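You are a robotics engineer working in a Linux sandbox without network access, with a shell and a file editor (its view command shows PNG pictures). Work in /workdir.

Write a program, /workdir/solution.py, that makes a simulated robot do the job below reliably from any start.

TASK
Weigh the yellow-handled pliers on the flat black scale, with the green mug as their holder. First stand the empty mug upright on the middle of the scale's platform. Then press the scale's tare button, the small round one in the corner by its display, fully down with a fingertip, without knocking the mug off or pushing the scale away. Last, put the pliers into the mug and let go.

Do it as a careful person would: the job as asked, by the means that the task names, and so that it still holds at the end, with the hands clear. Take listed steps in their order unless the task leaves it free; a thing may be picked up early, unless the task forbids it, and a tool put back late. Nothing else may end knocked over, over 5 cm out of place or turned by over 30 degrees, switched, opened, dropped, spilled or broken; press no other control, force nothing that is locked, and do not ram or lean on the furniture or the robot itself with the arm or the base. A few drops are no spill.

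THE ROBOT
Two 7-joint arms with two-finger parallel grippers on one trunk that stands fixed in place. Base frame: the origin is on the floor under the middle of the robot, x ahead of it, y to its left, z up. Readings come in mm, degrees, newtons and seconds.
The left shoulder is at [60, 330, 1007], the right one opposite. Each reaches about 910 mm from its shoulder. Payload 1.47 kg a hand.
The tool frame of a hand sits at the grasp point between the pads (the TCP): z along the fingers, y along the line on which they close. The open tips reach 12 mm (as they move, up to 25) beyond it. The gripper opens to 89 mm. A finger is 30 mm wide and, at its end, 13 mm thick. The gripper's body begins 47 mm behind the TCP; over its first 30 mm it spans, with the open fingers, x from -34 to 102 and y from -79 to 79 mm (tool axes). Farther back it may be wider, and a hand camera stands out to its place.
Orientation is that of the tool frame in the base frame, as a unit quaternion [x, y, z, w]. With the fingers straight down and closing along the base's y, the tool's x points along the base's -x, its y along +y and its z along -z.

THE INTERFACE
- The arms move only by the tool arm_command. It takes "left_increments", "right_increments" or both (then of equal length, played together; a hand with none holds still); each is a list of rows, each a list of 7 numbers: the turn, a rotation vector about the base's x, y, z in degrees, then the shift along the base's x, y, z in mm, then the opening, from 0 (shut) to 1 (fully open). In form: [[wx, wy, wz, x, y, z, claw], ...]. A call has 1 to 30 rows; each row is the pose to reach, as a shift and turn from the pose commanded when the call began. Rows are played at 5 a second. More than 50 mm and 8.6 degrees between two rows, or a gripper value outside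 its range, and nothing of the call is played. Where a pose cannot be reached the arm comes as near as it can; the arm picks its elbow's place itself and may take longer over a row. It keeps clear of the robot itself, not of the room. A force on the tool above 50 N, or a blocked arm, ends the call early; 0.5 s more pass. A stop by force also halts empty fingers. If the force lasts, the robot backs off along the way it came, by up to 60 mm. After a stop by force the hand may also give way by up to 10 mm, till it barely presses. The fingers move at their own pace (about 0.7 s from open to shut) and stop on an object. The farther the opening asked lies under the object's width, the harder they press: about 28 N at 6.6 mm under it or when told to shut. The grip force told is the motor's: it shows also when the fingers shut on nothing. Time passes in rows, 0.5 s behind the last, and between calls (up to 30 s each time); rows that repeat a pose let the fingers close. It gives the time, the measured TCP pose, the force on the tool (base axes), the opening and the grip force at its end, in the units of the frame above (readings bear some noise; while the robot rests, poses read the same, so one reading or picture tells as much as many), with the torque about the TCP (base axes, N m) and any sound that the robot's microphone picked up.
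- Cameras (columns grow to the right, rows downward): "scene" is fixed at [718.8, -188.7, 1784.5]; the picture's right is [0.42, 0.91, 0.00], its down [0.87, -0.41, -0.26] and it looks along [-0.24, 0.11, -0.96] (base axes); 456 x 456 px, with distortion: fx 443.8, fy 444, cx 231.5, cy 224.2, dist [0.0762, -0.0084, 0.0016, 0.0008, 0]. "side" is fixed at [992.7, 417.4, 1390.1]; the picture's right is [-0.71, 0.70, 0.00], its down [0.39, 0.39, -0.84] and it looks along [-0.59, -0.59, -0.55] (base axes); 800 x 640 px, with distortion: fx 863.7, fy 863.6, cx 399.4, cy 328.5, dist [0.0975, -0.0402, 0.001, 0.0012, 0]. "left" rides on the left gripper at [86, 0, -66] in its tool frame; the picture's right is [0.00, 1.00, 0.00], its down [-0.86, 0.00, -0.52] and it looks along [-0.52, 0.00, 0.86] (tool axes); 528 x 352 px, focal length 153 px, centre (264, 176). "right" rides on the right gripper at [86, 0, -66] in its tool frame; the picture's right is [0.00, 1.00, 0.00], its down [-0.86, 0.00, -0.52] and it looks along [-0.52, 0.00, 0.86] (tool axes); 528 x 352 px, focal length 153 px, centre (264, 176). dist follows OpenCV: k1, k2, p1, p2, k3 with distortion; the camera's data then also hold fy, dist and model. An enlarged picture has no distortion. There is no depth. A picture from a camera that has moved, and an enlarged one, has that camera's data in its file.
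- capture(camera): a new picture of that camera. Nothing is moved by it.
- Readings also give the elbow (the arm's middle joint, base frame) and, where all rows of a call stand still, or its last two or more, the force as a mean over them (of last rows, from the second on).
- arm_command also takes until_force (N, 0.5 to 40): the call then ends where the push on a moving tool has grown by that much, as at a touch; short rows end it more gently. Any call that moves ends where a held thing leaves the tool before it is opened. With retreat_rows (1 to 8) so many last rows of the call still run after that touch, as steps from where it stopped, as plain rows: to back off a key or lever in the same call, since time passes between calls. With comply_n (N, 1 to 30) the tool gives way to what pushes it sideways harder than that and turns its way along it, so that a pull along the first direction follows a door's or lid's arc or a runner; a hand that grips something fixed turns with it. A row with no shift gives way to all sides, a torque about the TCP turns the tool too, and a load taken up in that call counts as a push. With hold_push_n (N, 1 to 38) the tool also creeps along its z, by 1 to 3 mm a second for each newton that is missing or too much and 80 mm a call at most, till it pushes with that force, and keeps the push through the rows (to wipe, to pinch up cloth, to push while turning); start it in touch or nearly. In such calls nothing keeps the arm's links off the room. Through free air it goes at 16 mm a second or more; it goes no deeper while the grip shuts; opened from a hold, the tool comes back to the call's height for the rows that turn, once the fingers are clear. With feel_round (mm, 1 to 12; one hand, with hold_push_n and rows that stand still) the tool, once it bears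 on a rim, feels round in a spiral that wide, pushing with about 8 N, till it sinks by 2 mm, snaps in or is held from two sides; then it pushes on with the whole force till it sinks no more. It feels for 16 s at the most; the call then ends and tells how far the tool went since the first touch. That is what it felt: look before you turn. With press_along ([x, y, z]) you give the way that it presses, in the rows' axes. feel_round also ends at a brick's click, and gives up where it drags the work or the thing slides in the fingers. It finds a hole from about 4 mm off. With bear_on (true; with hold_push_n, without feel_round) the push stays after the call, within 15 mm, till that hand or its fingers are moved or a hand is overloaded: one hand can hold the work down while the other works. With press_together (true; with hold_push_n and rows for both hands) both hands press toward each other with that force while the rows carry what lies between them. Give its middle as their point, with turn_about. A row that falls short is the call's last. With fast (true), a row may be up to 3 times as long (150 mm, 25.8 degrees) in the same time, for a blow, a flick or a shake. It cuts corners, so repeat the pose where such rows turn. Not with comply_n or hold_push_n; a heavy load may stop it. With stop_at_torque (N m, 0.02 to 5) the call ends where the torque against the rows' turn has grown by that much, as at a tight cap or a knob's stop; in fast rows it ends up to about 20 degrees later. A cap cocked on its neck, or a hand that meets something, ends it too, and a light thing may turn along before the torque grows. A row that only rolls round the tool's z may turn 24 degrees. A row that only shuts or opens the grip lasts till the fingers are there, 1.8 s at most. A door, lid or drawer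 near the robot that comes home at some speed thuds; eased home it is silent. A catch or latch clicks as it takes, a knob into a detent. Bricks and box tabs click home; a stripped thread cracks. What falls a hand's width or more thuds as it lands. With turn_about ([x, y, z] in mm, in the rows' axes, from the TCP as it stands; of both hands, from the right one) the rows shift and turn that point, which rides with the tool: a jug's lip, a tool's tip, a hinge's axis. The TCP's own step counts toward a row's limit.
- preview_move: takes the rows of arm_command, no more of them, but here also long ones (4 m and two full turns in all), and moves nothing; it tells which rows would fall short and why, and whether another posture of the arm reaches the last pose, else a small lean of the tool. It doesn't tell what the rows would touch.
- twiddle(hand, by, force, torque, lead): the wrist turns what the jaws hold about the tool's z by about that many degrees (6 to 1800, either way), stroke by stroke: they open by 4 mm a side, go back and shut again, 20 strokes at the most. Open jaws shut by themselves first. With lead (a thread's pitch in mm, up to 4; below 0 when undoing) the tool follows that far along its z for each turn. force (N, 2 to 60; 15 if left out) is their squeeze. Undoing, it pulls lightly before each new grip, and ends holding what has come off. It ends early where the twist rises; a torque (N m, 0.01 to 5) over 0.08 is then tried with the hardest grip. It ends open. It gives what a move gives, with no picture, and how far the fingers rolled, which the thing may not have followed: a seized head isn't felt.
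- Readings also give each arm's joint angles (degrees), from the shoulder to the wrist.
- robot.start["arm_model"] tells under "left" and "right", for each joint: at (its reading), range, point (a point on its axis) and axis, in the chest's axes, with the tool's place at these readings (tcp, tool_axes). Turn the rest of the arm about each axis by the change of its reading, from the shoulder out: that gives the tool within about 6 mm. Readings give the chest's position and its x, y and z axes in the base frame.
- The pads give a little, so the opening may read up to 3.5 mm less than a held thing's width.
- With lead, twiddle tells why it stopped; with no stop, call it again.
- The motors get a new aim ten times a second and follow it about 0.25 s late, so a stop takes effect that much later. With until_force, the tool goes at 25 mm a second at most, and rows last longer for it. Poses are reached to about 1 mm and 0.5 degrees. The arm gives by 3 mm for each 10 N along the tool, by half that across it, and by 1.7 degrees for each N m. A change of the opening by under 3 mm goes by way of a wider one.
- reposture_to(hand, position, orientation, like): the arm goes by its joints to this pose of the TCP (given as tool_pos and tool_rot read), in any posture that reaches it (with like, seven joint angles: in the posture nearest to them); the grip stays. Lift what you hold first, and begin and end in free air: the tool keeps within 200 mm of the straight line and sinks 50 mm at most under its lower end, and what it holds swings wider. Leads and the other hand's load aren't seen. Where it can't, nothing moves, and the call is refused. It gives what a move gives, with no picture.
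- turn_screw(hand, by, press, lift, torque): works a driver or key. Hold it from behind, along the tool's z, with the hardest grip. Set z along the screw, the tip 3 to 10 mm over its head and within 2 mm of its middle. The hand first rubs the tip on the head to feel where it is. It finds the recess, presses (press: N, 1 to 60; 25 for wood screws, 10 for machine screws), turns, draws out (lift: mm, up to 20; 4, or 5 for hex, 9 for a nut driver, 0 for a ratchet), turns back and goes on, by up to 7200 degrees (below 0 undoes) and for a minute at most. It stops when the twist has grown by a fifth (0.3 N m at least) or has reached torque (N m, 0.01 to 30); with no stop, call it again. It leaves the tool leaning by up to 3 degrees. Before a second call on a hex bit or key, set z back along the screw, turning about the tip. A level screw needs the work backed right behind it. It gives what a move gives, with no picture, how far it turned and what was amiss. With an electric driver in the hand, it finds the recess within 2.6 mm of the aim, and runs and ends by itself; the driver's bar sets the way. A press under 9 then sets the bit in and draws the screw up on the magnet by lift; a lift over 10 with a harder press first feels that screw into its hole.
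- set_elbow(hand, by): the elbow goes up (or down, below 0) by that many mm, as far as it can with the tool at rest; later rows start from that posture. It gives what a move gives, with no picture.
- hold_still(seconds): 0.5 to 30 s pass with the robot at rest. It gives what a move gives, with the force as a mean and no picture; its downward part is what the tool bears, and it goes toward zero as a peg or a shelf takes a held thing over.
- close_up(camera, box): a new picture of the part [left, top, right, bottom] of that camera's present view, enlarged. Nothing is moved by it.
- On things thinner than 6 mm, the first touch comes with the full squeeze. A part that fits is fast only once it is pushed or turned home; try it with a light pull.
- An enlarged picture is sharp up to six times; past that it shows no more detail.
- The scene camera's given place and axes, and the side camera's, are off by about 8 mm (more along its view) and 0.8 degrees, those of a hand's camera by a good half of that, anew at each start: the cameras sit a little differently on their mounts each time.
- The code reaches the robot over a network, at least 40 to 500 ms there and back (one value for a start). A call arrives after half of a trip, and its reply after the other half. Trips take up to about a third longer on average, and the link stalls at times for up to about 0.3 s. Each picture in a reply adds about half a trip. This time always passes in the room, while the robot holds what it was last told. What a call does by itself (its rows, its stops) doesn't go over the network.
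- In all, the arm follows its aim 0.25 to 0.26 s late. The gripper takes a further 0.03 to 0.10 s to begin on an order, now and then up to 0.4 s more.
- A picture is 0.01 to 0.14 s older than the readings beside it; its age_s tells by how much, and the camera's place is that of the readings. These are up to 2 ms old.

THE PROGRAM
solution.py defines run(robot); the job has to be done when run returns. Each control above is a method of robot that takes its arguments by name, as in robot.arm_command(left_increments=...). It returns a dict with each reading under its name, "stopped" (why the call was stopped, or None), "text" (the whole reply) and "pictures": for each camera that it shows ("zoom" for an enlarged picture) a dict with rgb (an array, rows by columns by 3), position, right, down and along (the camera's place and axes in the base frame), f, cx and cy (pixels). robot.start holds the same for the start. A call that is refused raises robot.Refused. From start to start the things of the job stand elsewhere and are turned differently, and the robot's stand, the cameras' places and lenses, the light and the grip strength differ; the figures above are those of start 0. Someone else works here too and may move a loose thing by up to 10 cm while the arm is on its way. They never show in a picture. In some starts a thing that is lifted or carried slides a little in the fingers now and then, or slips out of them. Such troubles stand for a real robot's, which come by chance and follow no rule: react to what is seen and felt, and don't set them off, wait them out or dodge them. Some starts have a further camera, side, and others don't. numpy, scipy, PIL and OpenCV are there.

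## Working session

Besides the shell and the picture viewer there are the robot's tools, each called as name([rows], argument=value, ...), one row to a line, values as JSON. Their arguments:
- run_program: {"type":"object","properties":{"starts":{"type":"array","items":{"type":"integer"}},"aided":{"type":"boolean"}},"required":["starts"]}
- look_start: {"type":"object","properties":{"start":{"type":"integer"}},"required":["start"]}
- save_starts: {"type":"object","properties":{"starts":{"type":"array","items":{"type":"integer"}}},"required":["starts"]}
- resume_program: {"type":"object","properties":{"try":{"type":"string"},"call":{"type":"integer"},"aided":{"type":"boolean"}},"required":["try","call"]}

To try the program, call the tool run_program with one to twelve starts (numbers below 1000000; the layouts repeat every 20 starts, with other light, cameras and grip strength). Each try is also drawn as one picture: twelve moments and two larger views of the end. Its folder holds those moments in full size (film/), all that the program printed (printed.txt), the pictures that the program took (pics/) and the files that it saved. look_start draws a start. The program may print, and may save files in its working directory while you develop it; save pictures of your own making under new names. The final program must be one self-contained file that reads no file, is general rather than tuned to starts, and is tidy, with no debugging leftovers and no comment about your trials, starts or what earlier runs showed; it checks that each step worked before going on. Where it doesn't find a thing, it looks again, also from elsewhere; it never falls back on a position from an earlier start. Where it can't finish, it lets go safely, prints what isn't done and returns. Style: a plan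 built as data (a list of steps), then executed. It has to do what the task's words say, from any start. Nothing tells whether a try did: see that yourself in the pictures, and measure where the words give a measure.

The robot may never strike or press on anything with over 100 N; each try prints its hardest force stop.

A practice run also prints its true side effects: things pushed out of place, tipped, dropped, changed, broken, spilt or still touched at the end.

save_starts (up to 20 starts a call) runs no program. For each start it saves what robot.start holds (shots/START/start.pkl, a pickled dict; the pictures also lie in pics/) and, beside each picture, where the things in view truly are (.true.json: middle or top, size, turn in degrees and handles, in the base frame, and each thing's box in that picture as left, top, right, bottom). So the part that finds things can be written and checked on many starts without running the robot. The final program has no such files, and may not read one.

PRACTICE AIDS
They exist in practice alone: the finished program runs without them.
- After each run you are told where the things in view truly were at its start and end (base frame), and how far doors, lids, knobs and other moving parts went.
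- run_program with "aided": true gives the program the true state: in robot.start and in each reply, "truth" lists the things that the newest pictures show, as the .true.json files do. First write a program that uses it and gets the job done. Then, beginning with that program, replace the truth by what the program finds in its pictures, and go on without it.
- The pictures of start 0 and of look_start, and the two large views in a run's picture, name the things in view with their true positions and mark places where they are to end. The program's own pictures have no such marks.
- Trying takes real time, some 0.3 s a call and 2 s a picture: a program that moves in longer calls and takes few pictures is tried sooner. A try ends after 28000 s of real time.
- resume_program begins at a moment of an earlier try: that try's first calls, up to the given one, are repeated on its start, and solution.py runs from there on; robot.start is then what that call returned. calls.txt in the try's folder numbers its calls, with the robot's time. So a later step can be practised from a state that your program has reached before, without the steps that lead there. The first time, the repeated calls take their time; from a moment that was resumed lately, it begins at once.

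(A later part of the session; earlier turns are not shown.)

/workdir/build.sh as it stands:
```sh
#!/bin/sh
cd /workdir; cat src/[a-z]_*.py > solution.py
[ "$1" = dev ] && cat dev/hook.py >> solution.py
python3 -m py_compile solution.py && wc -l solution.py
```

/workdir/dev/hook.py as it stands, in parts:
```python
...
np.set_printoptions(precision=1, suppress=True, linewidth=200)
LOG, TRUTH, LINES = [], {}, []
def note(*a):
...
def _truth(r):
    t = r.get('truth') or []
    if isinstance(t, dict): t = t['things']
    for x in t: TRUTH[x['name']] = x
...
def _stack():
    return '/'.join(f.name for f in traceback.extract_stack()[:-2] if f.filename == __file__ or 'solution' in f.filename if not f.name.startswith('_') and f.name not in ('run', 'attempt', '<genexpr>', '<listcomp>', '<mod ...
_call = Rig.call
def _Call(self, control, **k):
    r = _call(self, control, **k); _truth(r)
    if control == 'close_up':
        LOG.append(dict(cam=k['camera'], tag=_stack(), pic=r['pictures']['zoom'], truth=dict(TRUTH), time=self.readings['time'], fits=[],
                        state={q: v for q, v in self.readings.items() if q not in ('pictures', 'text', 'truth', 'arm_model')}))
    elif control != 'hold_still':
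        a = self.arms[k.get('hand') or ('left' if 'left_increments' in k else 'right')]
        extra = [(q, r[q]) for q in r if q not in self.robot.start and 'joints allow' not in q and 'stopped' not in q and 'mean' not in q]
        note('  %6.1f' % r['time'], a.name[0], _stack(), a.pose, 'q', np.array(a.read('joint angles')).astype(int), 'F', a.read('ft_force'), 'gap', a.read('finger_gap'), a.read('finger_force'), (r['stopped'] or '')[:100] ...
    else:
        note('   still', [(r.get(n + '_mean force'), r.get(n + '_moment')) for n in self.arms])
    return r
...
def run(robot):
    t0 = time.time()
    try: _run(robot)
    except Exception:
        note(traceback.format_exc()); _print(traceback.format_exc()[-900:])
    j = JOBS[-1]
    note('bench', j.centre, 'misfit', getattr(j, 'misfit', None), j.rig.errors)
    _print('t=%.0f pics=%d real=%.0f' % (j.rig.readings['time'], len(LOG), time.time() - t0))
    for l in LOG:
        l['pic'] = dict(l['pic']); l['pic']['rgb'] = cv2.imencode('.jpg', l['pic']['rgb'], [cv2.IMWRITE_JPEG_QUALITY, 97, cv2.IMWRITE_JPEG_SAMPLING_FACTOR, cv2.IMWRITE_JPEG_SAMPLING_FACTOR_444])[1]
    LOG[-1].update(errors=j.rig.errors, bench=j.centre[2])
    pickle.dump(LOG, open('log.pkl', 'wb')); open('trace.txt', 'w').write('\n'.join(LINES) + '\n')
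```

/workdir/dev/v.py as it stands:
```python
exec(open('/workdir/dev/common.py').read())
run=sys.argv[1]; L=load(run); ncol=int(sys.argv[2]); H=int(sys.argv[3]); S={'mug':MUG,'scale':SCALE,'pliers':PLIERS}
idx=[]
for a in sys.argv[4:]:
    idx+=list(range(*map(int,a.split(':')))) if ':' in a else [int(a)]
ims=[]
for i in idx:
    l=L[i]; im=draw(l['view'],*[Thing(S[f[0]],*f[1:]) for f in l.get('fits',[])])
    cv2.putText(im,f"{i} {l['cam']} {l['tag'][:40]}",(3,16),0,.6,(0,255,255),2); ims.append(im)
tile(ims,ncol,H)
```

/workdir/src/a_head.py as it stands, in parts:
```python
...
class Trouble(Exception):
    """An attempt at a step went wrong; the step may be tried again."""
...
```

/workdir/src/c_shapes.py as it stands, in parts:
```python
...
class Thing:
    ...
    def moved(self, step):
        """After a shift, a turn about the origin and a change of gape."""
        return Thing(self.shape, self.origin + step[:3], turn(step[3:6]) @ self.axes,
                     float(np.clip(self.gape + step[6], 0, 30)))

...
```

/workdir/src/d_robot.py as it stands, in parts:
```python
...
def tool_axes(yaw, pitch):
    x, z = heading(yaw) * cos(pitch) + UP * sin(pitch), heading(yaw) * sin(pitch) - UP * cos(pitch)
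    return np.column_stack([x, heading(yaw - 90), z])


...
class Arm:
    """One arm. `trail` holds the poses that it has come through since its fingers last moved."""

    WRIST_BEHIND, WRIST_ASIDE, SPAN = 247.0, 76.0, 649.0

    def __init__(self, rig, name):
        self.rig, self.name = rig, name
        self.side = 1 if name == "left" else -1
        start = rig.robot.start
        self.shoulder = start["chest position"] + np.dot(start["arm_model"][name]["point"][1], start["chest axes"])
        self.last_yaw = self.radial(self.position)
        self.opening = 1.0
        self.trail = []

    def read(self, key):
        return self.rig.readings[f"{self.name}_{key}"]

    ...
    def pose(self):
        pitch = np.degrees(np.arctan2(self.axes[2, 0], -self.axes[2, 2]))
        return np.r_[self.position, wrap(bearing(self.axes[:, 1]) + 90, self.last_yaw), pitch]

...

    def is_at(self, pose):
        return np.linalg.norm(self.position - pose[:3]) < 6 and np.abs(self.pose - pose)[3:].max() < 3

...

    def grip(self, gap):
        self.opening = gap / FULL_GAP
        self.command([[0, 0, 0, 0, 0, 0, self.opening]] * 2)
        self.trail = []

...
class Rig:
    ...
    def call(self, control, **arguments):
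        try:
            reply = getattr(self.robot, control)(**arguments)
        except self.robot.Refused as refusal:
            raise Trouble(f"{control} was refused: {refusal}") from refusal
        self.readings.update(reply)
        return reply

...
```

```bash
cd /workdir; cut -c1-260 runs/006_start1/trace.txt | head -75; tail -1 runs/006_start1/trace.txt; wc -l src/*
```

```text
     3.6 l calibrate/swing [ 553.2  166.6 1016.5 -118.2   -0. ] q [  0   8  20  98  -3  73 -97] F [-0.6, 0.8, 0.1] gap 88.9 0.1  
     4.7 l calibrate/swing/command [ 553.   166.5 1016.7 -118.3   -0. ] q [  0   8  20  99  -3  72 -97] F [0.1, -0.3, -0.5] gap 88.9 0.1  
     7.1 l calibrate/swing [ 553.5  166.9 1016.7  -18.1   45. ] q [-15 -15  38 142  39   7 -30] F [0.0, -0.1, 0.0] gap 88.9 0.0  
     8.2 l calibrate/swing/command [ 553.5  166.6 1016.6  -18.1   45. ] q [-15 -15  38 142  39   7 -30] F [-0.3, -0.3, 0.3] gap 88.9 0.1  
    10.7 l calibrate/swing [ 458.   362.6 1097.   -66.1   29.9] q [-20 -19   0 120  30  79 -93] F [-0.9, -0.2, -0.6] gap 88.9 0.1  
    11.8 l calibrate/swing/command [ 458.5  362.7 1097.   -66.    29.9] q [-20 -19   0 120  30  79 -93] F [-0.5, -0.3, 0.1] gap 88.9 0.0  
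    14.3 r calibrate/swing [ 551.6 -160.3 1016.2  119.1    0.2] q [  3   8  17  98  -2  73 -98] F [0.0, 0.7, -0.2] gap 88.8 0.0  
    15.4 r calibrate/swing/command [ 551.4 -160.1 1016.7  119.2    0.1] q [  3   8  17  98  -2  73 -98] F [0.4, -0.7, 0.7] gap 88.8 0.0  
    17.8 r calibrate/swing [ 551.  -160.1 1016.8   18.8   45.1] q [-14 -16  38 142  41   7 -31] F [0.5, 0.8, -0.3] gap 88.8 0.1  
    18.9 r calibrate/swing/command [ 551.  -160.  1016.7   18.9   45.1] q [-15 -16  38 142  41   7 -31] F [1.7, 0.4, 0.1] gap 88.8 0.1  
    21.5 r calibrate/swing [ 458.6 -357.5 1097.4   66.5   30. ] q [-19 -19   0 120  30  79 -92] F [0.7, -0.5, 0.5] gap 88.8 0.0  
    22.6 r calibrate/swing/command [ 458.9 -357.2 1097.1   66.6   30. ] q [-19 -19   0 120  30  79 -92] F [0.3, 0.3, -0.5] gap 88.8 0.0  
SEE 12 ['s', 'l', 'r'] scale [579.6  99.7 817.5] yaw -0 tilt 0 gape 0 s 0.62  ERR [-0.4 -0.3 -0.5] a -0 ttilt 0
SEE 18 ['s', 'l', 'r'] mug [754.9  54.  894.5] yaw 42 tilt 0 gape 0 s 0.47  ERR [-0.2  0.5 -0.5] a -0 ttilt 0
    39.7 r pick_mug/approach/swing [ 707.3   26.5 1034.8   28.9   30.1] q [28 31  1 73  0 44  0] F [0.6, -0.8, 0.3] gap 88.8 0.1  
    40.8 r pick_mug/approach/swing/command [ 706.9   27.  1034.8   29.1   30.1] q [28 31  1 74  0 44  0] F [0.3, -0.8, 0.4] gap 88.8 0.1  
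    42.5 r pick_mug/approach/go/move/command [706.1  27.8 967.   28.9  30. ] q [28 33  0 81 -1 34  0] F [-0.4, -0.4, -1.2] gap 88.8 0.2  
SEE 21 ['r'] mug [755.   53.7 894.5] yaw 41 tilt 0 gape 0 s 0.93  ERR [-0.1  0.2 -0.5] a -1 ttilt 0
    45.7 r pick_mug/approach/go/move/command [724.6  35.9 930.   29.   29.7] q [27 40  1 77  0 32  0] F [1.0, 0.4, -0.5] gap 88.8 0.2  
SEE 22 ['r'] mug [755.1  53.4 894.5] yaw 41 tilt 0 gape 0 s 0.95  ERR [-0.  -0.1 -0.5] a -1 ttilt 0
    48.6 r pick_mug/approach/go/move/command [740.2  46.6 899.1  28.4  30.2] q [28 46  0 71 -1 31  1] F [-0.1, -0.1, 0.1] gap 88.8 0.0  
SEE 23 ['r'] mug [755.2  53.6 894.5] yaw 42 tilt 0 gape 0 s 0.91  ERR [ 0.1  0.1 -0.5] a -0 ttilt 0
    51.5 r pick_mug/approach/go/move/command [754.6  53.3 872.4  29.   30.2] q [28 52  1 65 -1 31  0] F [-0.5, 0.6, 0.0] gap 88.8 0.1  
SEE 24 ['r'] mug [755.7  53.6 894.5] yaw 42 tilt 0 gape 0 s 0.69  ERR [ 0.6  0.1 -0.5] a -0 ttilt 0
    53.3 r pick_mug/lift/grip/command [755.   53.4 873.   29.   30.2] q [27 53  1 65  0 31  0] F [-1.0, 0.3, 0.5] gap 79.1 27.7  
    55.2 r pick_mug/lift/go/move/command [754.8  52.6 900.1  29.1  29.9] q [28 51  1 63 -1 35  0] F [0.6, -0.4, -3.4] gap 79.1 27.8  
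   still [([0.13, -0.01, 0.16], [0.04, -0.02, -0.01]), ([0.06, 0.12, -2.94], [-0.04, -0.01, 0.02])]
    65.6 r place_mug/go/move/command [579.2 118.8 907.4  30.8  30.1] q [ 45  28  -5 101  -9  21  18] F [0.8, 0.1, -2.9] gap 79.1 28.0  
   still [([0.06, 0.14, 0.05], [-0.03, 0.02, 0.0]), ([0.05, 0.12, -2.92], [0.0, 0.01, -0.02])]
SEAT 25 mug [579.1 118.8 929.9] yaw 44 tilt 1 gape 0 s 0.61  ERR [-0.2  0.6 -0.1] a 1 ttilt 0 shift [ 0.8 -0.5 -1. ] turn [-0.8 -0.5 -0.7]
SEE 27 ['s', 'l', 'r'] scale [578.6  99.7 817.5] yaw 0 tilt 0 gape 0 s 0.44  ERR [-1.4 -0.3 -0.5] a 0 ttilt 0
    72.6 r place_mug/move/command [578.2 118.5 891.4  30.8  30.4] q [ 46  29  -5 102  -9  18  19] F [-0.2, 0.5, -2.1] gap 79.1 27.9 stopped in row 12 (right hand): the force on the tool changed by as much as was asked; the commanded 
    73.9 r place_mug/let_go/grip/command [579.  117.7 891.3  30.8  30.4] q [ 45  29  -5 102  -9  18  19] F [-0.5, -0.4, -0.5] gap 88.9 0.0  
    76.0 r clear_hand/move/command [547.8 100.5 952.4  30.8  30.4] q [ 47  18  -5 108 -10  24  20] F [-0.2, 0.0, 0.3] gap 88.9 0.1  
    77.7 r clear_hand/move/command [ 549.8  100.  1034.3   30.8   30.4] q [ 46  13  -3 100  -8  36  17] F [0.7, -0.2, -0.4] gap 88.9 0.0  
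    78.7 r clear_hand/grip/command [ 549.7  100.1 1033.9   30.8   30.4] q [ 46  13  -4 100  -8  36  17] F [1.1, 0.4, -0.6] gap 88.9 0.1  
    81.6 r clear_hand/swing [ 458.4 -357.9 1115.1   66.5   29.9] q [ -1 -20 -15 118  24  78 -87] F [-0.3, 0.4, 0.3] gap 88.9 0.0  
    82.7 r clear_hand/swing/command [ 458.7 -357.7 1114.9   66.5   29.8] q [ -1 -20 -15 118  24  78 -87] F [0.5, 0.3, -0.2] gap 88.9 0.1  
SEE 30 ['s', 'l', 'r'] scale [579.9  99.6 817.5] yaw -0 tilt 0 gape 0 s 0.59  ERR [-0.1 -0.4 -0.5] a -0 ttilt 0
SEE 33 ['s', 'l', 'r'] mug [579.  119.  912.5] yaw 43 tilt 0 gape 0 s 0.66  ERR [-0.3  0.7 -0.5] a -0 ttilt 0
    92.3 l press_tare/swing [ 634.6   13.6 1034.6  -62.3   -0.1] q [ 28  45   0  39   0  94 -33] F [-0.3, -0.1, 0.7] gap 88.9 0.0  
    94.1 l press_tare/swing/command [ 634.5   13.5 1034.5  -62.3   -0.1] q [ 28  45   0  39   0  94 -33] F [-0.1, 0.4, 0.6] gap 88.9 0.1  
    95.8 l press_tare/grip/command [ 634.2   13.3 1034.4  -62.3   -0.1] q [ 28  45   0  39   0  94 -33] F [-0.1, -0.2, -0.1] gap 0.2 22.4  
SEE 36 ['l'] scale [578.9  99.8 817.5] yaw 0 tilt 0 gape 0 s 0.56  ERR [-1.1 -0.2 -0.5] a 0 ttilt 0
    98.1 l press_tare/go/move/command [636.   13.4 953.9 -62.3  -0.1] q [ 28  40   1  61   0  78 -33] F [0.3, 0.9, 0.6] gap 0.2 22.3  
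SEE 37 ['l'] scale [579.5  99.6 817.5] yaw 0 tilt 0 gape 0 s 0.59  ERR [-0.5 -0.4 -0.5] a 0 ttilt 0
   103.7 l press_tare/go/move/command [633.6  13.6 854.9 -62.    0.1] q [ 28  42   1  73   0  63 -32] F [0.1, -0.2, -0.1] gap 0.2 23.1  
   108.0 l press_tare/move/command [634.9  14.8 843.3 -62.1   0.2] q [ 27  43   1  74  -1  61 -32] F [0.6, -0.4, 1.3] gap 0.2 22.0 stopped in row 18 (left hand): the force on the tool changed by as much as was asked; the commanded  [('heard', 'click')]
   110.7 l press_tare/command [634.6  14.8 842.5 -62.    0.2] q [ 27  43   1  74  -1  61 -32] F [-3.5, 2.8, 10.0] gap 0.2 22.3  
   still [([-3.71, 2.36, 9.64], [0.06, 0.11, 0.01]), ([0.09, -0.18, -0.14], [-0.01, -0.02, -0.02])]
   114.3 l press_tare/go/move/command [633.1  14.1 946.4 -62.   -0.3] q [ 27  39   1  63  -1  76 -32] F [0.6, 0.1, -0.3] gap 0.2 22.9  
PRINT press the tare button: the left arm fell short
   116.4 l clear_hand/move/command [ 635.2   14.9 1015.6  -62.    -0.1] q [ 27  42   2  47  -1  89 -32] F [0.3, 0.7, -0.1] gap 0.2 22.5  
   117.7 l clear_hand/move/command [ 635.3   15.4 1035.6  -62.    -0.1] q [ 27  45   2  39  -1  95 -32] F [-0.1, 0.2, 0.4] gap 0.2 22.3  
   119.3 l clear_hand/grip/command [ 635.3   15.4 1035.3  -62.    -0.3] q [ 27  45   2  39  -1  95 -32] F [-0.3, 0.7, -0.5] gap 89.0 0.0  
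   121.8 l clear_hand/swing [ 457.9  362.6 1114.1  -66.5   29.9] q [ -3 -20 -14 117  25  79 -88] F [-0.3, 0.3, -0.1] gap 89.0 0.0  
   122.8 l clear_hand/swing/command [ 458.4  362.5 1113.9  -66.5   29.8] q [ -3 -20 -14 117  25  79 -88] F [1.1, 0.0, -0.5] gap 89.0 0.1  
   125.2 l press_tare/swing [ 634.4   13.5 1035.2  -62.     0.1] q [ 30  45  -3  39   2  95 -34] F [0.3, -0.6, -0.2] gap 89.0 0.1  
   126.3 l press_tare/swing/command [ 634.5   13.6 1034.5  -62.1    0. ] q [ 30  45  -3  40   2  94 -34] F [0.1, 0.4, 0.0] gap 89.0 0.0  
   128.0 l press_tare/grip/command [ 634.5   13.7 1034.5  -62.1    0. ] q [ 30  45  -3  40   2  94 -34] F [-0.1, -0.1, 0.4] gap 0.0 22.6  
SEE 38 ['l'] scale [579.1  99.9 817.5] yaw 0 tilt 0 gape 0 s 0.55  ERR [-0.9 -0.1 -0.5] a 0 ttilt 0
   130.3 l press_tare/go/move/command [633.7  13.  954.3 -62.1  -0.2] q [ 28  40   1  62  -1  77 -32] F [0.1, -0.6, -0.3] gap 0.0 22.4  
SEE 39 ['l'] scale [579.3  99.4 817.5] yaw 0 tilt 0 gape 0 s 0.58  ERR [-0.7 -0.6 -0.5] a 0 ttilt 0
   135.9 l press_tare/go/move/command [637.3  14.  856.3 -62.1  -0.2] q [ 27  43   1  72  -1  64 -32] F [0.0, 0.6, -0.2] gap 0.0 22.5  
   140.2 l press_tare/move/command [634.1  14.4 843.2 -62.1   0. ] q [ 27  43   2  74  -1  62 -32] F [0.0, 0.3, 2.3] gap 0.0 21.6 stopped in row 18 (left hand): the force on the tool changed by as much as was asked; the commanded  [('heard', 'click')]
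   142.9 l press_tare/command [634.1  14.5 842.7 -62.1   0.5] q [ 27  43   2  75  -1  61 -32] F [-2.0, 2.0, 10.0] gap 0.0 22.1  
   still [([-2.94, 1.86, 10.45], [0.05, 0.1, 0.01]), ([-0.02, -0.13, -0.14], [0.01, 0.0, -0.02])]
   146.4 l press_tare/go/move/command [636.5  13.6 947.2 -62.1  -0.2] q [ 27  41   2  61  -1  77 -32] F [0.9, 0.1, 1.1] gap 0.0 22.4  
PRINT press the tare button: the left arm fell short
   148.5 l clear_hand/move/command [ 634.7   15.4 1017.6  -62.1   -0.2] q [ 27  43   2  46  -1  90 -32] F [0.1, -0.2, 1.0] gap 0.0 22.2  
   149.8 l clear_hand/move/command [ 634.5   15.3 1033.4  -62.1   -0.1] q [ 27  44   2  42  -2  93 -32] F [0.4, -0.1, 0.3] gap 0.0 22.6  
   151.5 l clear_hand/grip/command [ 634.5   15.4 1034.   -62.1    0. ] q [ 27  44   2  42  -2  93 -32] F [-0.1, -1.0, 0.5] gap 88.5 0.1  
   153.8 l clear_hand/swing [ 457.9  362.6 1114.8  -66.4   30. ] q [ -3 -20 -14 117  25  79 -88] F [0.0, 0.7, -0.2] gap 88.5 0.0  
   154.9 l clear_hand/swing/command [ 458.1  362.6 1114.6  -66.4   30. ] q [ -3 -20 -14 117  25  79 -88] F [-0.2, 0.1, -0.2] gap 88.5 0.2  
   157.3 l press_tare/swing [ 634.3   13.1 1034.3  -62.3   -0.2] q [ 30  45  -2  39   1  95 -34] F [0.0, -0.4, -1.1] gap 88.5 0.0  
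bench [615.6   4.9 799.5] misfit 0.30370094689450866 {'left': array([-4.2, -0. , -4.8, -0. , -0.8,  0.2]), 'right': array([-4. ,  3.1,  1.2, -0.4,  0.1,  0.2]), 'scene': array([ 2.9, -7.8, -4.4,  0.3,  0. , -0.3])}
   56 src/a_head.py
  117 src/b_view.py
  278 src/c_shapes.py
  161 src/d_robot.py
  115 src/e_plan.py
  307 src/f_job.py
 1034 total
```

```bash
cd /workdir; python3 - <<'E'
s=open('src/d_robot.py').read()
s=s.replace('''    """One arm. `trail` holds the poses that it has come through since its fingers last moved."""''','''    """One arm: `aim` is the pose last commanded, `trail` the way it has come since its fingers last moved."""''')
s=s.replace("        self.last_yaw = self.radial(self.position)\n","        self.aim = np.r_[self.position, self.radial(self.position), 0]\n")
s=s.replace("+ 90, self.last_yaw), pitch]","+ 90, self.aim[3]), pitch]")
a=s.index("    def is_at"); b=s.index("    def grip")
s=s[:a]+'''    def is_at(self, pose, tolerance=6.0):
        return np.linalg.norm(self.position - pose[:3]) < tolerance and np.abs(self.pose - pose)[3:].max() < 3

    def command(self, rows, **options):
        return self.rig.call("arm_command", **{f"{self.name}_increments": rows}, **options)

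    def swing(self, pose):
        """Go by the joints, through free air, into the elbow-up posture."""
        radial = self.radial(pose)
        self.rig.call("reposture_to", hand=self.name, position=pose[:3].tolist(),
                      orientation=Rotation.from_matrix(tool_axes(*pose[3:])).as_quat().tolist(),
                      like=[-self.side * radial, 30, 0, 90, 0, 60 - pose[4], self.side * (pose[3] - radial)])
        self.aim = pose
        if not self.is_at(pose):
            self.aim = self.pose
            raise Trouble(f"the {self.name} arm didn't get where it was sent")

    def move(self, pose, pace=30.0, guard=None):
        """Go straight there at `pace` mm a row, or until the push has grown by `guard`; False if stopped."""
        self.trail.append(self.aim)
        way = pose - self.aim
        count = 1 + int(max(np.linalg.norm(way[:3]) / pace, np.hypot(*way[3:]) / 6))
        for part in np.array_split(np.linspace(self.aim, pose, count + 1)[1:], 1 + count // 29):
            back = tool_axes(*self.aim[3:]).T
            rows = [[*Rotation.from_matrix(tool_axes(*aim[3:]) @ back).as_rotvec(degrees=True),
                     *(aim - self.aim)[:3], self.opening] for aim in [*part, part[-1]]]
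            reply = self.command(rows, **({"until_force": guard} if guard else {}))
            self.aim = part[-1]
            if reply["stopped"]:
                self.aim = self.pose
                return False
        return True

    def go(self, pose, pace=30.0, guard=None):
        """Move there, making up for what the arm stays behind its aim; it mustn't meet anything."""
        for tolerance in (2.5, 6):
            if not self.move(pose, pace, guard):
                raise Trouble(f"the {self.name} arm stopped: {self.rig.readings['stopped']}")
            if self.is_at(pose, tolerance):
                return
            self.aim = self.pose
        raise Trouble(f"the {self.name} arm fell short")

'''+s[b:]
open('src/d_robot.py','w').write(s)
s=open('dev/hook.py').read()
s=s.replace("    r = _call(self, control, **k); _truth(r)\n","    t0 = time.time(); r = _call(self, control, **k); _truth(r); SPENT[control] = SPENT.get(control, 0) + time.time() - t0\n").replace("LOG, TRUTH, LINES = [], {}, []","LOG, TRUTH, LINES, SPENT = [], {}, [], {}")
s=s.replace("len(LOG), time.time() - t0))","len(LOG), time.time() - t0), {k: round(v) for k, v in SPENT.items()})")
s=s.replace("'attempt', '<genexpr>'","'attempt', 'command', 'move', '<genexpr>'")
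open('dev/hook.py','w').write(s)
E
./build.sh dev
```

```text
1117 solution.py
```

run_program(starts=[1,6,13], aided=true)

```text
start 1: the program ran to its end; ended at 186 s after 122 calls; force stops 0; side effects: none; picture: runs/007_start1/film.png
truly, at the start (base frame, mm): mug middle [769.0, 66.0, 847.0], turned 42.0 degrees; kitchen scale pan top [580.0, 118.0, 818.0], turned 0.0 degrees; kitchen scale tare button middle [635.0, 14.0, 819.0], slid to -0.0 (shut 0.0, open 2.0); pliers middle [598.0, -275.0, 808.0], turned 29.0 degrees; duct tape roll middle [532.0, -124.0, 825.0], turned -52.0 degrees
truly, at the end (base frame, mm): mug middle [590.0, 131.0, 865.0], turned 48.0 degrees; kitchen scale pan top [580.0, 118.0, 818.0], turned 0.0 degrees; kitchen scale tare button middle [635.0, 14.0, 819.0], slid to -0.0 (shut 0.0, open 2.0); pliers middle [579.0, 129.0, 899.0], turned 42.0 degrees; roller wheel middle [558.0, -389.0, 816.0], turned to -0.2 degrees (shut 0.0, open 360.0); seam roller middle [519.0, -451.0, 812.0], turned -122.0 degrees; pliers handle middle [598.0, 114.0, 909.0], turned to 0.4 degrees (shut 0.0, open 28.0); tape release button middle [596.0, -532.0, 817.0], slid to -0.0 (shut 0.0, open 3.0); tape measure middle [573.0, -559.0, 817.0], turned -21.0 degrees; duct tape roll middle [532.0, -124.0, 825.0], turned -52.0 degrees; tape strip middle [699.0, -410.0, 800.0], turned -86.0 degrees; measuring tape middle [610.0, -601.0, 817.0], slid to 44.0 (shut 0.0, open 50.0); pencil middle [325.0, -605.0, 804.0], turned -98.0 degrees; kitchen scale middle [580.0, 100.0, 809.0], turned 0.0 degrees; measuring tape middle [657.0, -619.0, 817.0], slid to 50.0 (shut 0.0, open 50.0)
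truly, parts that move: kitchen scale tare button slides from 0 (shut) to 2 (open) mm: -0 at the start, -0 to 2 on the way, -0 at the end; pliers handle turns from 0 (shut) to 28 (open) degrees: 0 at the start, 0 to 0.4 on the way, 0.4 at the end; roller wheel turns from 0 (shut) to 360 (open) degrees: -0.2 at the start, -0.2 to -0.2 on the way, -0.2 at the end; tape release button slides from 0 (shut) to 3 (open) mm: -0 at the start, -0 to -0 on the way, -0 at the end; measuring tape slides from 0 (shut) to 50 (open) mm: 44 at the start, 44 to 50 on the way, 50 at the end
push 9.86 [635.   13.3 842.6 -61.2   0.1] zero
Done.
t=185 pics=61 real=377 {'close_up': 84, 'reposture_to': 47, 'arm_command': 185, 'hold_still': 22}

start 6: the program ran to its end; ended at 201 s after 129 calls; force stops 0; side effects: none; picture: runs/007_start6/film.png
truly, at the start (base frame, mm): mug middle [882.0, 44.0, 847.0], turned 69.0 degrees; kitchen scale pan top [580.0, 168.0, 818.0], turned 0.0 degrees; kitchen scale tare button middle [635.0, 64.0, 819.0], slid to -0.0 (shut 0.0, open 2.0); pliers middle [530.0, -240.0, 808.0], turned -37.0 degrees; duct tape roll middle [532.0, -74.0, 825.0], turned -52.0 degrees; pliers handle middle [524.0, -265.0, 809.0], turned to 0.0 degrees (shut 0.0, open 28.0); kitchen scale middle [580.0, 150.0, 809.0], turned 0.0 degrees
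truly, at the end (base frame, mm): mug middle [584.0, 186.0, 865.0], turned 78.0 degrees; kitchen scale pan top [580.0, 168.0, 818.0], turned 0.0 degrees; kitchen scale tare button middle [635.0, 64.0, 819.0], slid to -0.0 (shut 0.0, open 2.0); pliers middle [581.0, 180.0, 899.0], turned 47.0 degrees; pliers handle middle [601.0, 167.0, 908.0], turned to -0.0 degrees (shut 0.0, open 28.0); seam roller middle [519.0, -401.0, 812.0], turned -122.0 degrees; roller wheel middle [558.0, -339.0, 816.0], turned to -0.2 degrees (shut 0.0, open 360.0); tape release button middle [596.0, -482.0, 817.0], slid to -0.0 (shut 0.0, open 3.0); tape measure middle [573.0, -509.0, 817.0], turned -21.0 degrees; measuring tape middle [610.0, -551.0, 817.0], slid to 44.0 (shut 0.0, open 50.0); kitchen scale middle [580.0, 150.0, 809.0], turned 0.0 degrees; pencil middle [325.0, -555.0, 804.0], turned -98.0 degrees; tape strip middle [699.0, -360.0, 800.0], turned -86.0 degrees; measuring tape middle [657.0, -569.0, 817.0], slid to 50.0 (shut 0.0, open 50.0); eraser middle [375.0, -630.0, 806.0], turned -65.0 degrees; duct tape roll middle [532.0, -74.0, 825.0], turned -52.0 degrees
truly, parts that move: kitchen scale tare button slides from 0 (shut) to 2 (open) mm: -0 at the start, -0 to 2 on the way, -0 at the end; pliers handle turns from 0 (shut) to 28 (open) degrees: 0 at the start, 0 to 0 on the way, -0 at the end; roller wheel turns from 0 (shut) to 360 (open) degrees: -0.2 at the start, -0.2 to -0.2 on the way, -0.2 at the end; tape release button slides from 0 (shut) to 3 (open) mm: -0 at the start, -0 to -0 on the way, -0 at the end; measuring tape slides from 0 (shut) to 50 (open) mm: 44 at the start, 44 to 50 on the way, 50 at the end
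push 9.84 [636.4  62.7 842.6 -62.5   0.1] zero
Done.
t=200 pics=66 real=405 {'close_up': 89, 'reposture_to': 45, 'arm_command': 209, 'hold_still': 26}

start 13: the program ran to its end; ended at 277 s after 206 calls; force stops 0; side effects: none; picture: runs/007_start13/film.png
truly, at the start (base frame, mm): mug middle [620.0, 600.0, 847.0], turned -76.0 degrees; kitchen scale pan top [362.0, 458.0, 818.0], turned 45.0 degrees; kitchen scale tare button middle [474.0, 424.0, 819.0], slid to -0.0 (shut 0.0, open 2.0); pliers middle [596.0, 158.0, 808.0], turned -151.0 degrees; kitchen scale middle [375.0, 446.0, 809.0], turned 45.0 degrees; duct tape roll middle [499.0, 254.0, 825.0], turned -7.0 degrees; pliers handle middle [576.0, 174.0, 809.0], turned to 0.0 degrees (shut 0.0, open 28.0)
truly, at the end (base frame, mm): mug middle [351.0, 443.0, 865.0], turned -121.0 degrees; kitchen scale pan top [362.0, 458.0, 818.0], turned 45.0 degrees; kitchen scale tare button middle [474.0, 424.0, 819.0], slid to -0.0 (shut 0.0, open 2.0); pliers middle [596.0, 158.0, 808.0], turned -151.0 degrees; kitchen scale middle [375.0, 446.0, 809.0], turned 45.0 degrees; oil dish middle [516.0, -367.0, 820.0], turned -45.0 degrees; paint brush middle [665.0, -297.0, 808.0], turned 139.0 degrees; pencil middle [693.0, -233.0, 804.0], turned -53.0 degrees; glue bottle middle [584.0, -491.0, 887.0], turned -35.0 degrees; beeswax block middle [647.0, -399.0, 811.0], turned -33.0 degrees
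truly, parts that move: kitchen scale tare button slides from 0 (shut) to 2 (open) mm: -0 at the start, -0 to 2 on the way, -0 at the end; pliers handle turns from 0 (shut) to 28 (open) degrees: 0 at the start, 0 to 0 on the way, 0 at the end; roller wheel turns from 0 (shut) to 360 (open) degrees: -0.2 at the start, -0.2 to -0.2 on the way, -0.2 at the end; tape release button slides from 0 (shut) to 3 (open) mm: -0 at the start, -0 to -0 on the way, -0 at the end
stand the mug on the middle of the platform: the mug moved
stand the mug on the middle of the platform: the mug moved
push 9.25 [474.7 424.2 842.7 -16.9  -0.2] zero
put the pliers into the mug: reposture_to was refused: it found no way there; nothing moved
put the pliers into the mug: reposture_to was refused: it found no way there; nothing moved
put the pliers into the mug: reposture_to was refused: it found no way there; nothing moved
put the pliers into the mug: reposture_to was refused: it found no way there; nothing moved
put the pliers into the mug: reposture_to was refused: it found no way there; nothing moved
put the pliers into the mug: reposture_to was refused: it found no way there; nothing moved
put the pliers into the mug: reposture_to was refused: it found no way there; nothing moved
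put the pliers into the mug: reposture_to was refused: it found no way there; nothing moved
Not done: put the pliers into the mug
t=276 pics=121 real=496 {'close_up': 156, 'reposture_to': 72, 'arm_command': 180, 'hold_still': 12}
```

```bash
cd /workdir; sed -n '/pick_pliers/,$p' runs/007_start1/trace.txt | cut -c1-230; echo; grep -v still runs/007_start13/trace.txt | cut -c1-200 | sed -n '7,60p'
```

```text
   129.4 r pick_pliers/grip [ 458.5 -357.5 1114.3   66.3   30. ] q [ -1 -20 -15 118  24  78 -87] F [-0.4, 0.0, 0.3] gap 78.7 0.0  
   131.6 r pick_pliers/approach/swing [ 630.7 -266.  1034.5   28.8   -0.1] q [  8  19  -2  80   0  79 -22] F [0.0, -0.4, -0.6] gap 78.7 0.0  
   133.3 r pick_pliers/approach/go [ 630.8 -267.7  934.4   28.8   -0. ] q [  8  21  -2  94   0  64 -23] F [-0.3, 0.3, 0.0] gap 78.7 0.1  
SEE 50 ['r'] pliers [ 555.3 -307.9  807.9] yaw 29 tilt 0 gape 0 s 0.87  ERR [-2.3 -0.1 -0.6] a -0 ttilt 0
   136.7 r pick_pliers/approach/go [ 629.4 -267.9  888.1   28.8    0.1] q [  6  23   0  98   0  57 -22] F [0.5, -0.7, -0.2] gap 78.7 0.0  
SEE 51 ['r'] pliers [ 555.3 -308.1  807.9] yaw 29 tilt 0 gape 0 s 0.85  ERR [-2.3 -0.3 -0.6] a -0 ttilt 0
   139.9 r pick_pliers/approach/go [ 630.1 -266.8  849.1   28.8    0.1] q [  6  26   0 101   0  52 -22] F [0.2, -0.6, -0.1] gap 78.7 0.0  
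SEE 52 ['r'] pliers [ 554.7 -308.2  807.9] yaw 29 tilt 0 gape 1 s 0.82  ERR [-2.9 -0.5 -0.6] a -0 ttilt 0
   142.8 r pick_pliers/approach/go [ 629.4 -267.2  822.2   28.8    0.1] q [  6  29   0 102   0  48 -22] F [0.4, 0.5, -0.7] gap 78.7 0.0  
SEE 53 ['r'] pliers [ 556.2 -307.9  807.9] yaw 29 tilt 0 gape 1 s 0.73  ERR [-1.4 -0.2 -0.6] a -0 ttilt 0
   145.1 r pick_pliers/lift/grip [ 629.4 -267.3  822.3   28.8    0.1] q [  6  29   0 102   0  48 -22] F [-0.4, 0.5, -0.3] gap 58.2 27.9  
   148.0 r pick_pliers/lift/go [ 630.6 -268.3  897.5   28.8    0.1] q [  5  23   0  98   0  58 -22] F [-0.8, -0.7, -2.8] gap 58.2 27.8  
   still [([0.0, -0.17, 0.18], [0.01, 0.02, -0.01]), ([0.28, -0.01, -2.0], [0.04, -0.07, 0.0])]
   152.6 r carry_pliers/go [686.6 -87.  896.   40.9   0.1] q [ 18  45   5  62  -3  71 -18] F [-0.5, -0.3, -2.6] gap 58.2 27.7  
   153.6 r carry_pliers/go [684.1 -84.8 897.7  40.9   0.1] q [ 18  45   5  63  -3  71 -17] F [-0.2, -1.0, -2.6] gap 58.2 28.0  
   157.3 r carry_pliers/go [ 682.   -84.9 1055.6   41.    74.8] q [ -46   66   98  116   48  -31 -108] F [-0.1, -0.1, -1.5] gap 58.2 28.2  
   158.3 r carry_pliers/go [ 684.   -84.8 1052.    40.6   75.3] q [ -45   67   98  116   46  -32 -108] F [0.6, -0.6, -2.1] gap 58.2 27.8  
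   161.6 r carry_pliers/go [ 577.1  120.6 1052.    40.6   75.3] q [-10  69  94 110  35 -60 -95] F [0.4, 0.0, -1.8] gap 58.2 27.8  
   still [([-0.4, -0.09, -0.01], [0.01, 0.01, 0.0]), ([0.01, -0.1, -1.86], [0.05, 0.01, -0.02])]
SEAT 54 pliers [572.5 117.8 965.5] yaw 38 tilt 75 gape 1 s 0.48  ERR [31.2 25.5 21. ] a 0 ttilt 75 shift [-1.3 -1.6  2.4] turn [-6.9 -0.3  0.5]
SEE 56 ['s', 'l'] mug [577.1 117.7 913.6] yaw 48 tilt 1 gape 0 s 0.69  ERR [-0.3  0.6  0.6] a 0 ttilt 0
   167.2 r lower_pliers/go [ 576.8  117.6 1053.7   40.6   75.3] q [-10  69  94 110  36 -60 -95] F [-0.3, 0.7, -2.6] gap 58.2 27.8  
   171.1 r lower_pliers [576.4 117.3 995.3  40.7  75.6] q [-10  76  89 114  25 -61 -90] F [0.5, -0.3, -2.7] gap 58.2 28.6  
   175.2 r lower_pliers [576.9 117.2 939.2  40.6  75.9] q [-10  82  84 115  15 -63 -88] F [0.7, 0.0, 0.2] gap 58.2 27.8 stopped in row 16 (right hand): the force on the tool changed by as much as was asked; the commanded 
   176.5 r lower_pliers/let_go/grip [576.9 117.2 939.2  40.5  75.8] q [-10  82  84 115  15 -63 -88] F [-0.8, 0.0, 0.9] gap 88.9 0.1  
   178.4 r clear_hand [526.8  72.3 956.4  40.6  76. ] q [-18  80  87 131  17 -70 -86] F [0.3, 0.1, -0.2] gap 88.9 0.1  
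   179.9 r clear_hand [ 527.7   71.9 1035.2   40.4   76. ] q [-19  71  97 128  31 -67 -89] F [1.5, 0.4, 0.1] gap 88.9 0.2  
   180.9 r clear_hand/grip [ 527.    71.6 1034.5   40.5   75.8] q [-19  71  97 128  31 -67 -89] F [-0.4, -0.3, 0.3] gap 88.9 0.1  
   185.1 r clear_hand/swing [ 458.2 -357.5 1114.7   66.9   30. ] q [ -2 -20 -14 118  25  79 -87] F [-0.2, -0.1, -0.3] gap 88.9 0.1  
SEE 58 ['s', 'l', 'r'] scale [579.8  99.6 817.4] yaw -0 tilt 0 gape 0 s 0.59  ERR [-0.2 -0.4 -0.6] a -0 ttilt 0
PRINT Done.
bench [615.6   4.9 799.4] misfit 0.29992620682921967 {'left': array([-4. , -0.1, -4.7, -0. , -0.8,  0.2]), 'right': array([-3.9,  3. ,  1.2, -0.4,  0.1,  0.2]), 'scene': array([ 3.7, -6.7, -4.5,  0.4, -0. , -0.2])}

SEE 12 ['s', 'l', 'r'] scale [373.7 445.9 818. ] yaw 45 tilt 0 gape 0 s 0.64  ERR [-1.   0.6 -0. ] a -0 ttilt 0
SEE 18 ['s', 'l', 'r'] mug [614.9 617.6 895. ] yaw -77 tilt 0 gape 0 s 0.45  ERR [-0.5 -0.6 -0. ] a -1 ttilt 0
    43.1 l pick_mug/approach/swing [ 615.5  617.5 1034.9   67.3    0.1] q [-24  33  -4  60   2  86  38] F [0.8, 0.1, -0.2] gap 88.8 0.1  
    44.5 l pick_mug/approach/go [615.1 615.8 980.9  67.3  -0.1] q [-26  31  -1  71   0  77  39] F [0.9, 0.3, -0.7] gap 88.8 0.1  
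SEE 21 ['l'] mug [614.9 618.3 895. ] yaw -77 tilt 0 gape 0 s 0.40  ERR [-0.5  0.2 -0. ] a -1 ttilt 0
    47.9 l pick_mug/approach/go [615.  618.3 940.9  67.3  -0.1] q [-26  32  -1  76   0  71  39] F [-0.4, -0.3, -0.1] gap 88.8 0.0  
SEE 22 ['l'] mug [615.1 618.2 895. ] yaw -77 tilt 0 gape 0 s 0.40  ERR [-0.4  0.1 -0. ] a -1 ttilt 0
    50.9 l pick_mug/approach/go [616.2 618.6 905.9  67.3  -0.1] q [-26  33  -1  80   1  66  39] F [0.2, -0.2, 0.3] gap 88.8 0.1  
SEE 23 ['l'] mug [614.8 618.  895. ] yaw -120 tilt 0 gape 0 s 0.36  ERR [-0.7 -0.1 -0. ] a -44 ttilt 0
PRINT stand the mug on the middle of the platform: the mug moved
    53.6 l clear_hand [616.  618.2 975.6  67.3   0.1] q [-25  32  -2  71   1  76  39] F [-0.3, 0.3, 0.9] gap 88.8 0.0  
    55.0 l clear_hand [ 617.1  618.8 1035.7   67.3    0.1] q [-26  33  -2  59   1  87  39] F [-0.2, -0.2, 0.4] gap 88.8 0.0  
    56.1 l clear_hand/grip [ 617.3  618.7 1035.4   67.3   -0.1] q [-25  33  -2  59   1  87  39] F [0.0, 0.7, -0.4] gap 88.8 0.1  
    59.6 l clear_hand/swing [ 344.6  609.9 1115.   -38.4   30.1] q [-16 -19 -37 112  18  83 -93] F [0.0, 0.1, 1.1] gap 88.8 0.1  
SEE 24 ['s', 'l', 'r'] scale [373.8 445.8 818. ] yaw 45 tilt 0 gape 0 s 0.67  ERR [-0.9  0.6 -0. ] a -0 ttilt 0
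SEE 27 ['s', 'l', 'r'] mug [614.9 617.5 895. ] yaw -77 tilt 0 gape 0 s 0.51  ERR [-0.6 -0.6 -0. ] a -1 ttilt 0
SEE 30 ['s', 'l', 'r'] scale [373.8 445.8 818. ] yaw 45 tilt 0 gape 0 s 0.66  ERR [-0.9  0.6 -0. ] a -0 ttilt 0
SEE 33 ['s', 'l', 'r'] mug [614.9 617.6 895. ] yaw -77 tilt 0 gape 0 s 0.50  ERR [-0.5 -0.6 -0. ] a -1 ttilt 0
    77.0 l pick_mug/approach/swing [ 615.4  617.3 1035.4   67.6    0.1] q [-25  32  -3  60   1  86  39] F [-0.2, -0.1, 0.1] gap 88.8 0.1  
    78.4 l pick_mug/approach/go [615.6 617.4 982.2  67.4   0.1] q [-24  31  -3  71   1  77  39] F [-0.3, 0.4, 0.8] gap 88.8 0.1  
SEE 36 ['l'] mug [615.3 618.3 895. ] yaw -77 tilt 0 gape 0 s 0.39  ERR [-0.2  0.2 -0. ] a -1 ttilt 0
    81.6 l pick_mug/approach/go [615.  617.2 941.4  67.4   0.1] q [-24  32  -3  77   1  70  39] F [-0.1, 0.2, -0.3] gap 88.8 0.1  
SEE 37 ['l'] mug [615.1 618.3 895. ] yaw -77 tilt 0 gape 0 s 0.41  ERR [-0.4  0.1 -0. ] a -1 ttilt 0
    84.6 l pick_mug/approach/go [614.2 617.9 906.1  67.4   0.1] q [-24  33  -3  81   2  65  38] F [-1.0, -0.1, 0.1] gap 88.8 0.1  
SEE 38 ['l'] mug [615.2 618.  895. ] yaw -82 tilt 0 gape 0 s 0.36  ERR [-0.3 -0.1 -0. ] a -6 ttilt 0
    87.6 l pick_mug/approach/go [614.6 618.2 871.3  67.4   0.1] q [-24  35  -3  83   2  61  38] F [0.3, 0.0, 0.8] gap 88.8 0.2  
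SEE 39 ['l'] mug [614.2 617.9 895. ] yaw -120 tilt 0 gape 0 s 0.39  ERR [-1.3 -0.3 -0. ] a -44 ttilt 0
PRINT stand the mug on the middle of the platform: the mug moved
    90.3 l clear_hand [615.1 617.3 942.1  67.4   0.1] q [-26  32  -1  76   0  71  39] F [1.0, 0.8, -0.2] gap 88.8 0.1  
    92.0 l clear_hand [ 615.5  617.4 1034.9   67.4    0.1] q [-26  32  -2  60   1  86  39] F [-0.5, 1.2, 0.8] gap 88.8 0.0  
    93.2 l clear_hand/grip [ 615.5  617.4 1034.6   67.4    0.1] q [-26  33  -2  60   1  86  39] F [0.2, 0.1, 0.7] gap 88.8 0.1  
    96.7 l clear_hand/swing [ 345.1  609.8 1114.7  -38.2   29.8] q [-16 -19 -37 112  18  83 -92] F [-0.2, -0.6, 0.3] gap 88.8 0.1  
SEE 40 ['s', 'l', 'r'] scale [373.8 445.8 818. ] yaw 45 tilt 0 gape 0 s 0.66  ERR [-1.   0.6 -0. ] a -0 ttilt 0
SEE 43 ['s', 'l', 'r'] mug [615.  617.5 895. ] yaw -77 tilt 0 gape 0 s 0.49  ERR [-0.5 -0.6 -0. ] a -1 ttilt 0
SEE 46 ['s', 'l', 'r'] scale [373.8 445.8 818. ] yaw 45 tilt 0 gape 0 s 0.66  ERR [-1.   0.5 -0. ] a -0 ttilt 0
SEE 49 ['s', 'l', 'r'] mug [614.9 617.5 895. ] yaw -77 tilt 0 gape 0 s 0.49  ERR [-0.5 -0.6 -0. ] a -1 ttilt 0
   112.6 l pick_mug/approach/swing [ 615.3  617.4 1035.4   67.3    0. ] q [-24  32  -4  60   2  86  38] F [-0.6, 0.5, 0.4] gap 88.8 0.0  
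   114.0 l pick_mug/approach/go [613.9 616.4 981.1  67.2   0. ] q [-26  31  -1  72   0  76  39] F [0.2, -0.5, -0.5] gap 88.8 0.1  
SEE 52 ['l'] mug [615.2 618.5 895. ] yaw -77 tilt 0 gape 0 s 0.40  ERR [-0.2  0.3 -0. ] a -1 ttilt 0
   117.2 l pick_mug/approach/go [614.3 618.4 940.8  67.2   0. ] q [-26  32  -1  77   1  70  39] F [-0.1, 0.0, 0.4] gap 88.8 0.1  
SEE 53 ['l'] mug [615.1 618.3 895. ] yaw -77 tilt 0 gape 0 s 0.41  ERR [-0.3  0.2 -0. ] a -1 ttilt 0
   120.3 l pick_mug/approach/go [614.6 618.3 905.6  67.2   0. ] q [-26  33  -2  80   1  65  39] F [0.1, 0.3, 0.4] gap 88.8 0.0  
SEE 54 ['l'] mug [615.1 618.1 895. ] yaw -82 tilt 0 gape 0 s 0.37  ERR [-0.4 -0.1 -0. ] a -6 ttilt 0
   123.2 l pick_mug/approach/go [614.3 618.2 870.3  67.2   0. ] q [-25  35  -2  83   1  61  38] F [-0.5, 0.5, -0.4] gap 88.8 0.0  
SEE 55 ['l'] mug [614.5 617.8 895. ] yaw -82 tilt 0 gape 0 s 0.36  ERR [-1.  -0.3 -0. ] a -6 ttilt 0
   125.2 l pick_mug/lift/grip [614.6 618.2 871.2  67.6  -0.1] q [-25  35  -2  83   1  60  39] F [0.0, -0.1, 0.6] gap 78.5 24.3  
   127.1 l pick_mug/lift/go [614.5 617.9 903.   67.6   0.1] q [-25  33  -2  81   1  65  39] F [0.3, 0.0, -2.8] gap 78.5 23.8  
   141.8 l place_mug/go [360.5 457.7 902.4  23.1   0. ] q [-24 -23   1 150   0  52   0] F [-0.1, 0.2, -2.7] gap 78.5 23.3  
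SEAT 56 mug [361.4 458.4 927.6] yaw -126 tilt 1 gape 0 s 0.42  ERR [ 0.8 -0.7  1.6] a -5 ttilt 0 shift [ 1.3 -0.3 -1.4] turn [-0.2 -0.9  0. ]
SEE 58 ['s', 'l', 'r'] scale [373.5 445.6 818. ] yaw 45 tilt 0 gape 0 s 0.57  ERR [-1.3  0.3 -0. ] a 0 ttilt 0
   149.9 l place_mug [360.9 458.4 889.5  23.1   0.5] q [-24 -22   1 152   0  49   0] F [0.1, -0.4, -2.7] gap 78.5 23.8 stopped in row 13 (left hand): the force on the tool changed by as much as was as
   151.2 l place_mug/let_go/grip [360.8 458.3 889.6  23.1   0.5] q [-24 -22   1 152   0  49   0] F [-0.5, 0.0, 0.4] gap 88.8 0.1  
   153.2 l clear_hand [360.2 458.4 959.1  23.1   0.5] q [-24 -28   1 145   0  62   0] F [0.4, -0.2, -0.5] gap 88.8 0.0  
   154.8 l clear_hand [ 360.5  458.8 1032.8   23.1    0.6] q [-24 -30   1 134   0  75   0] F [0.9, -0.1, 0.1] gap 88.8 0.1  
```

View /workdir/runs/007_start6/film.png

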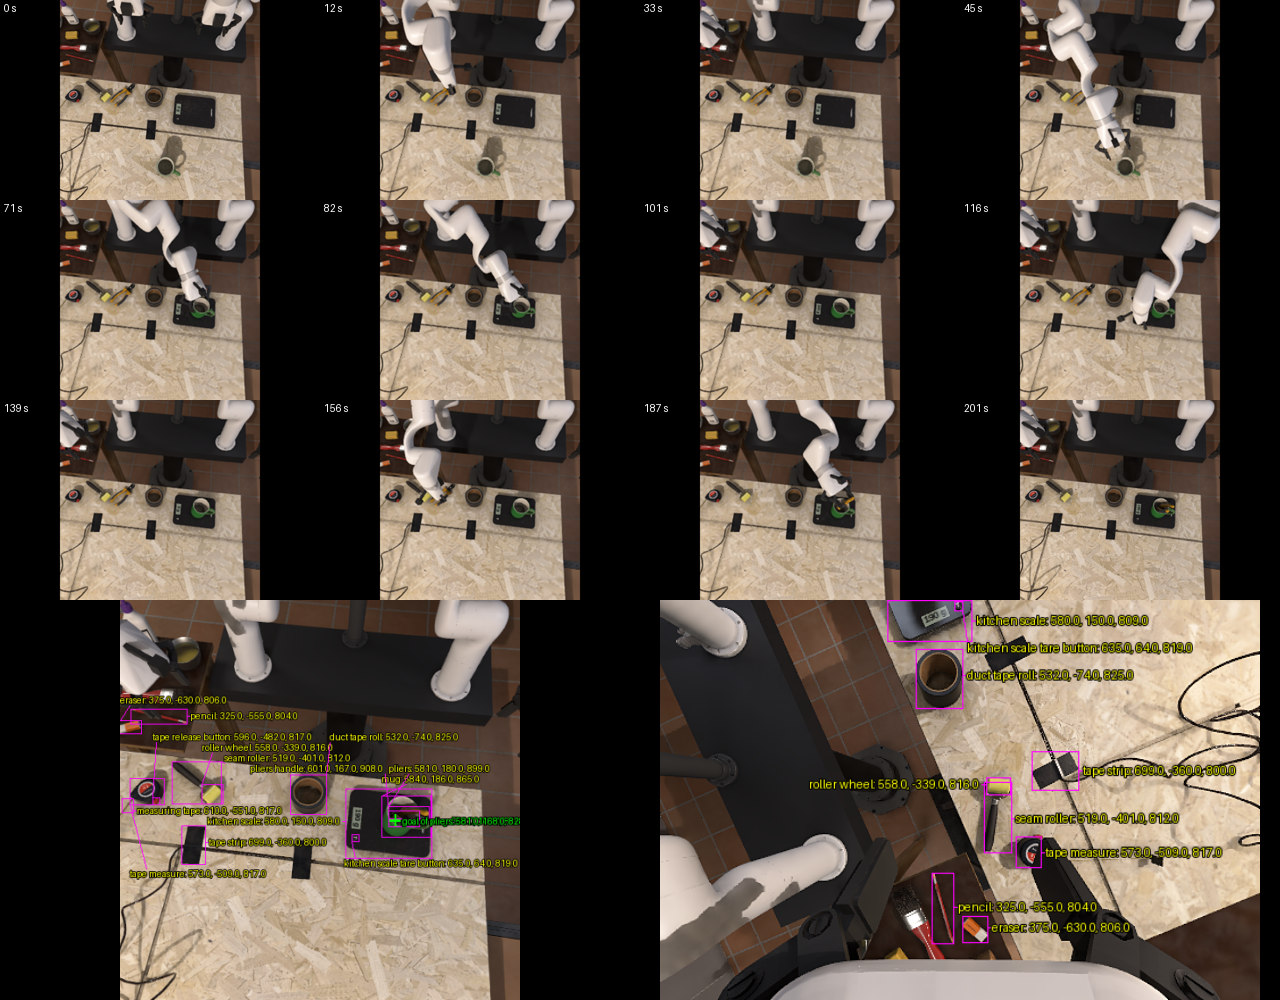

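```bash
cd /workdir; python3 dev/v.py 007_start1 4 330 25:30 53:61 36 37 38
```

```text
(no output)
```

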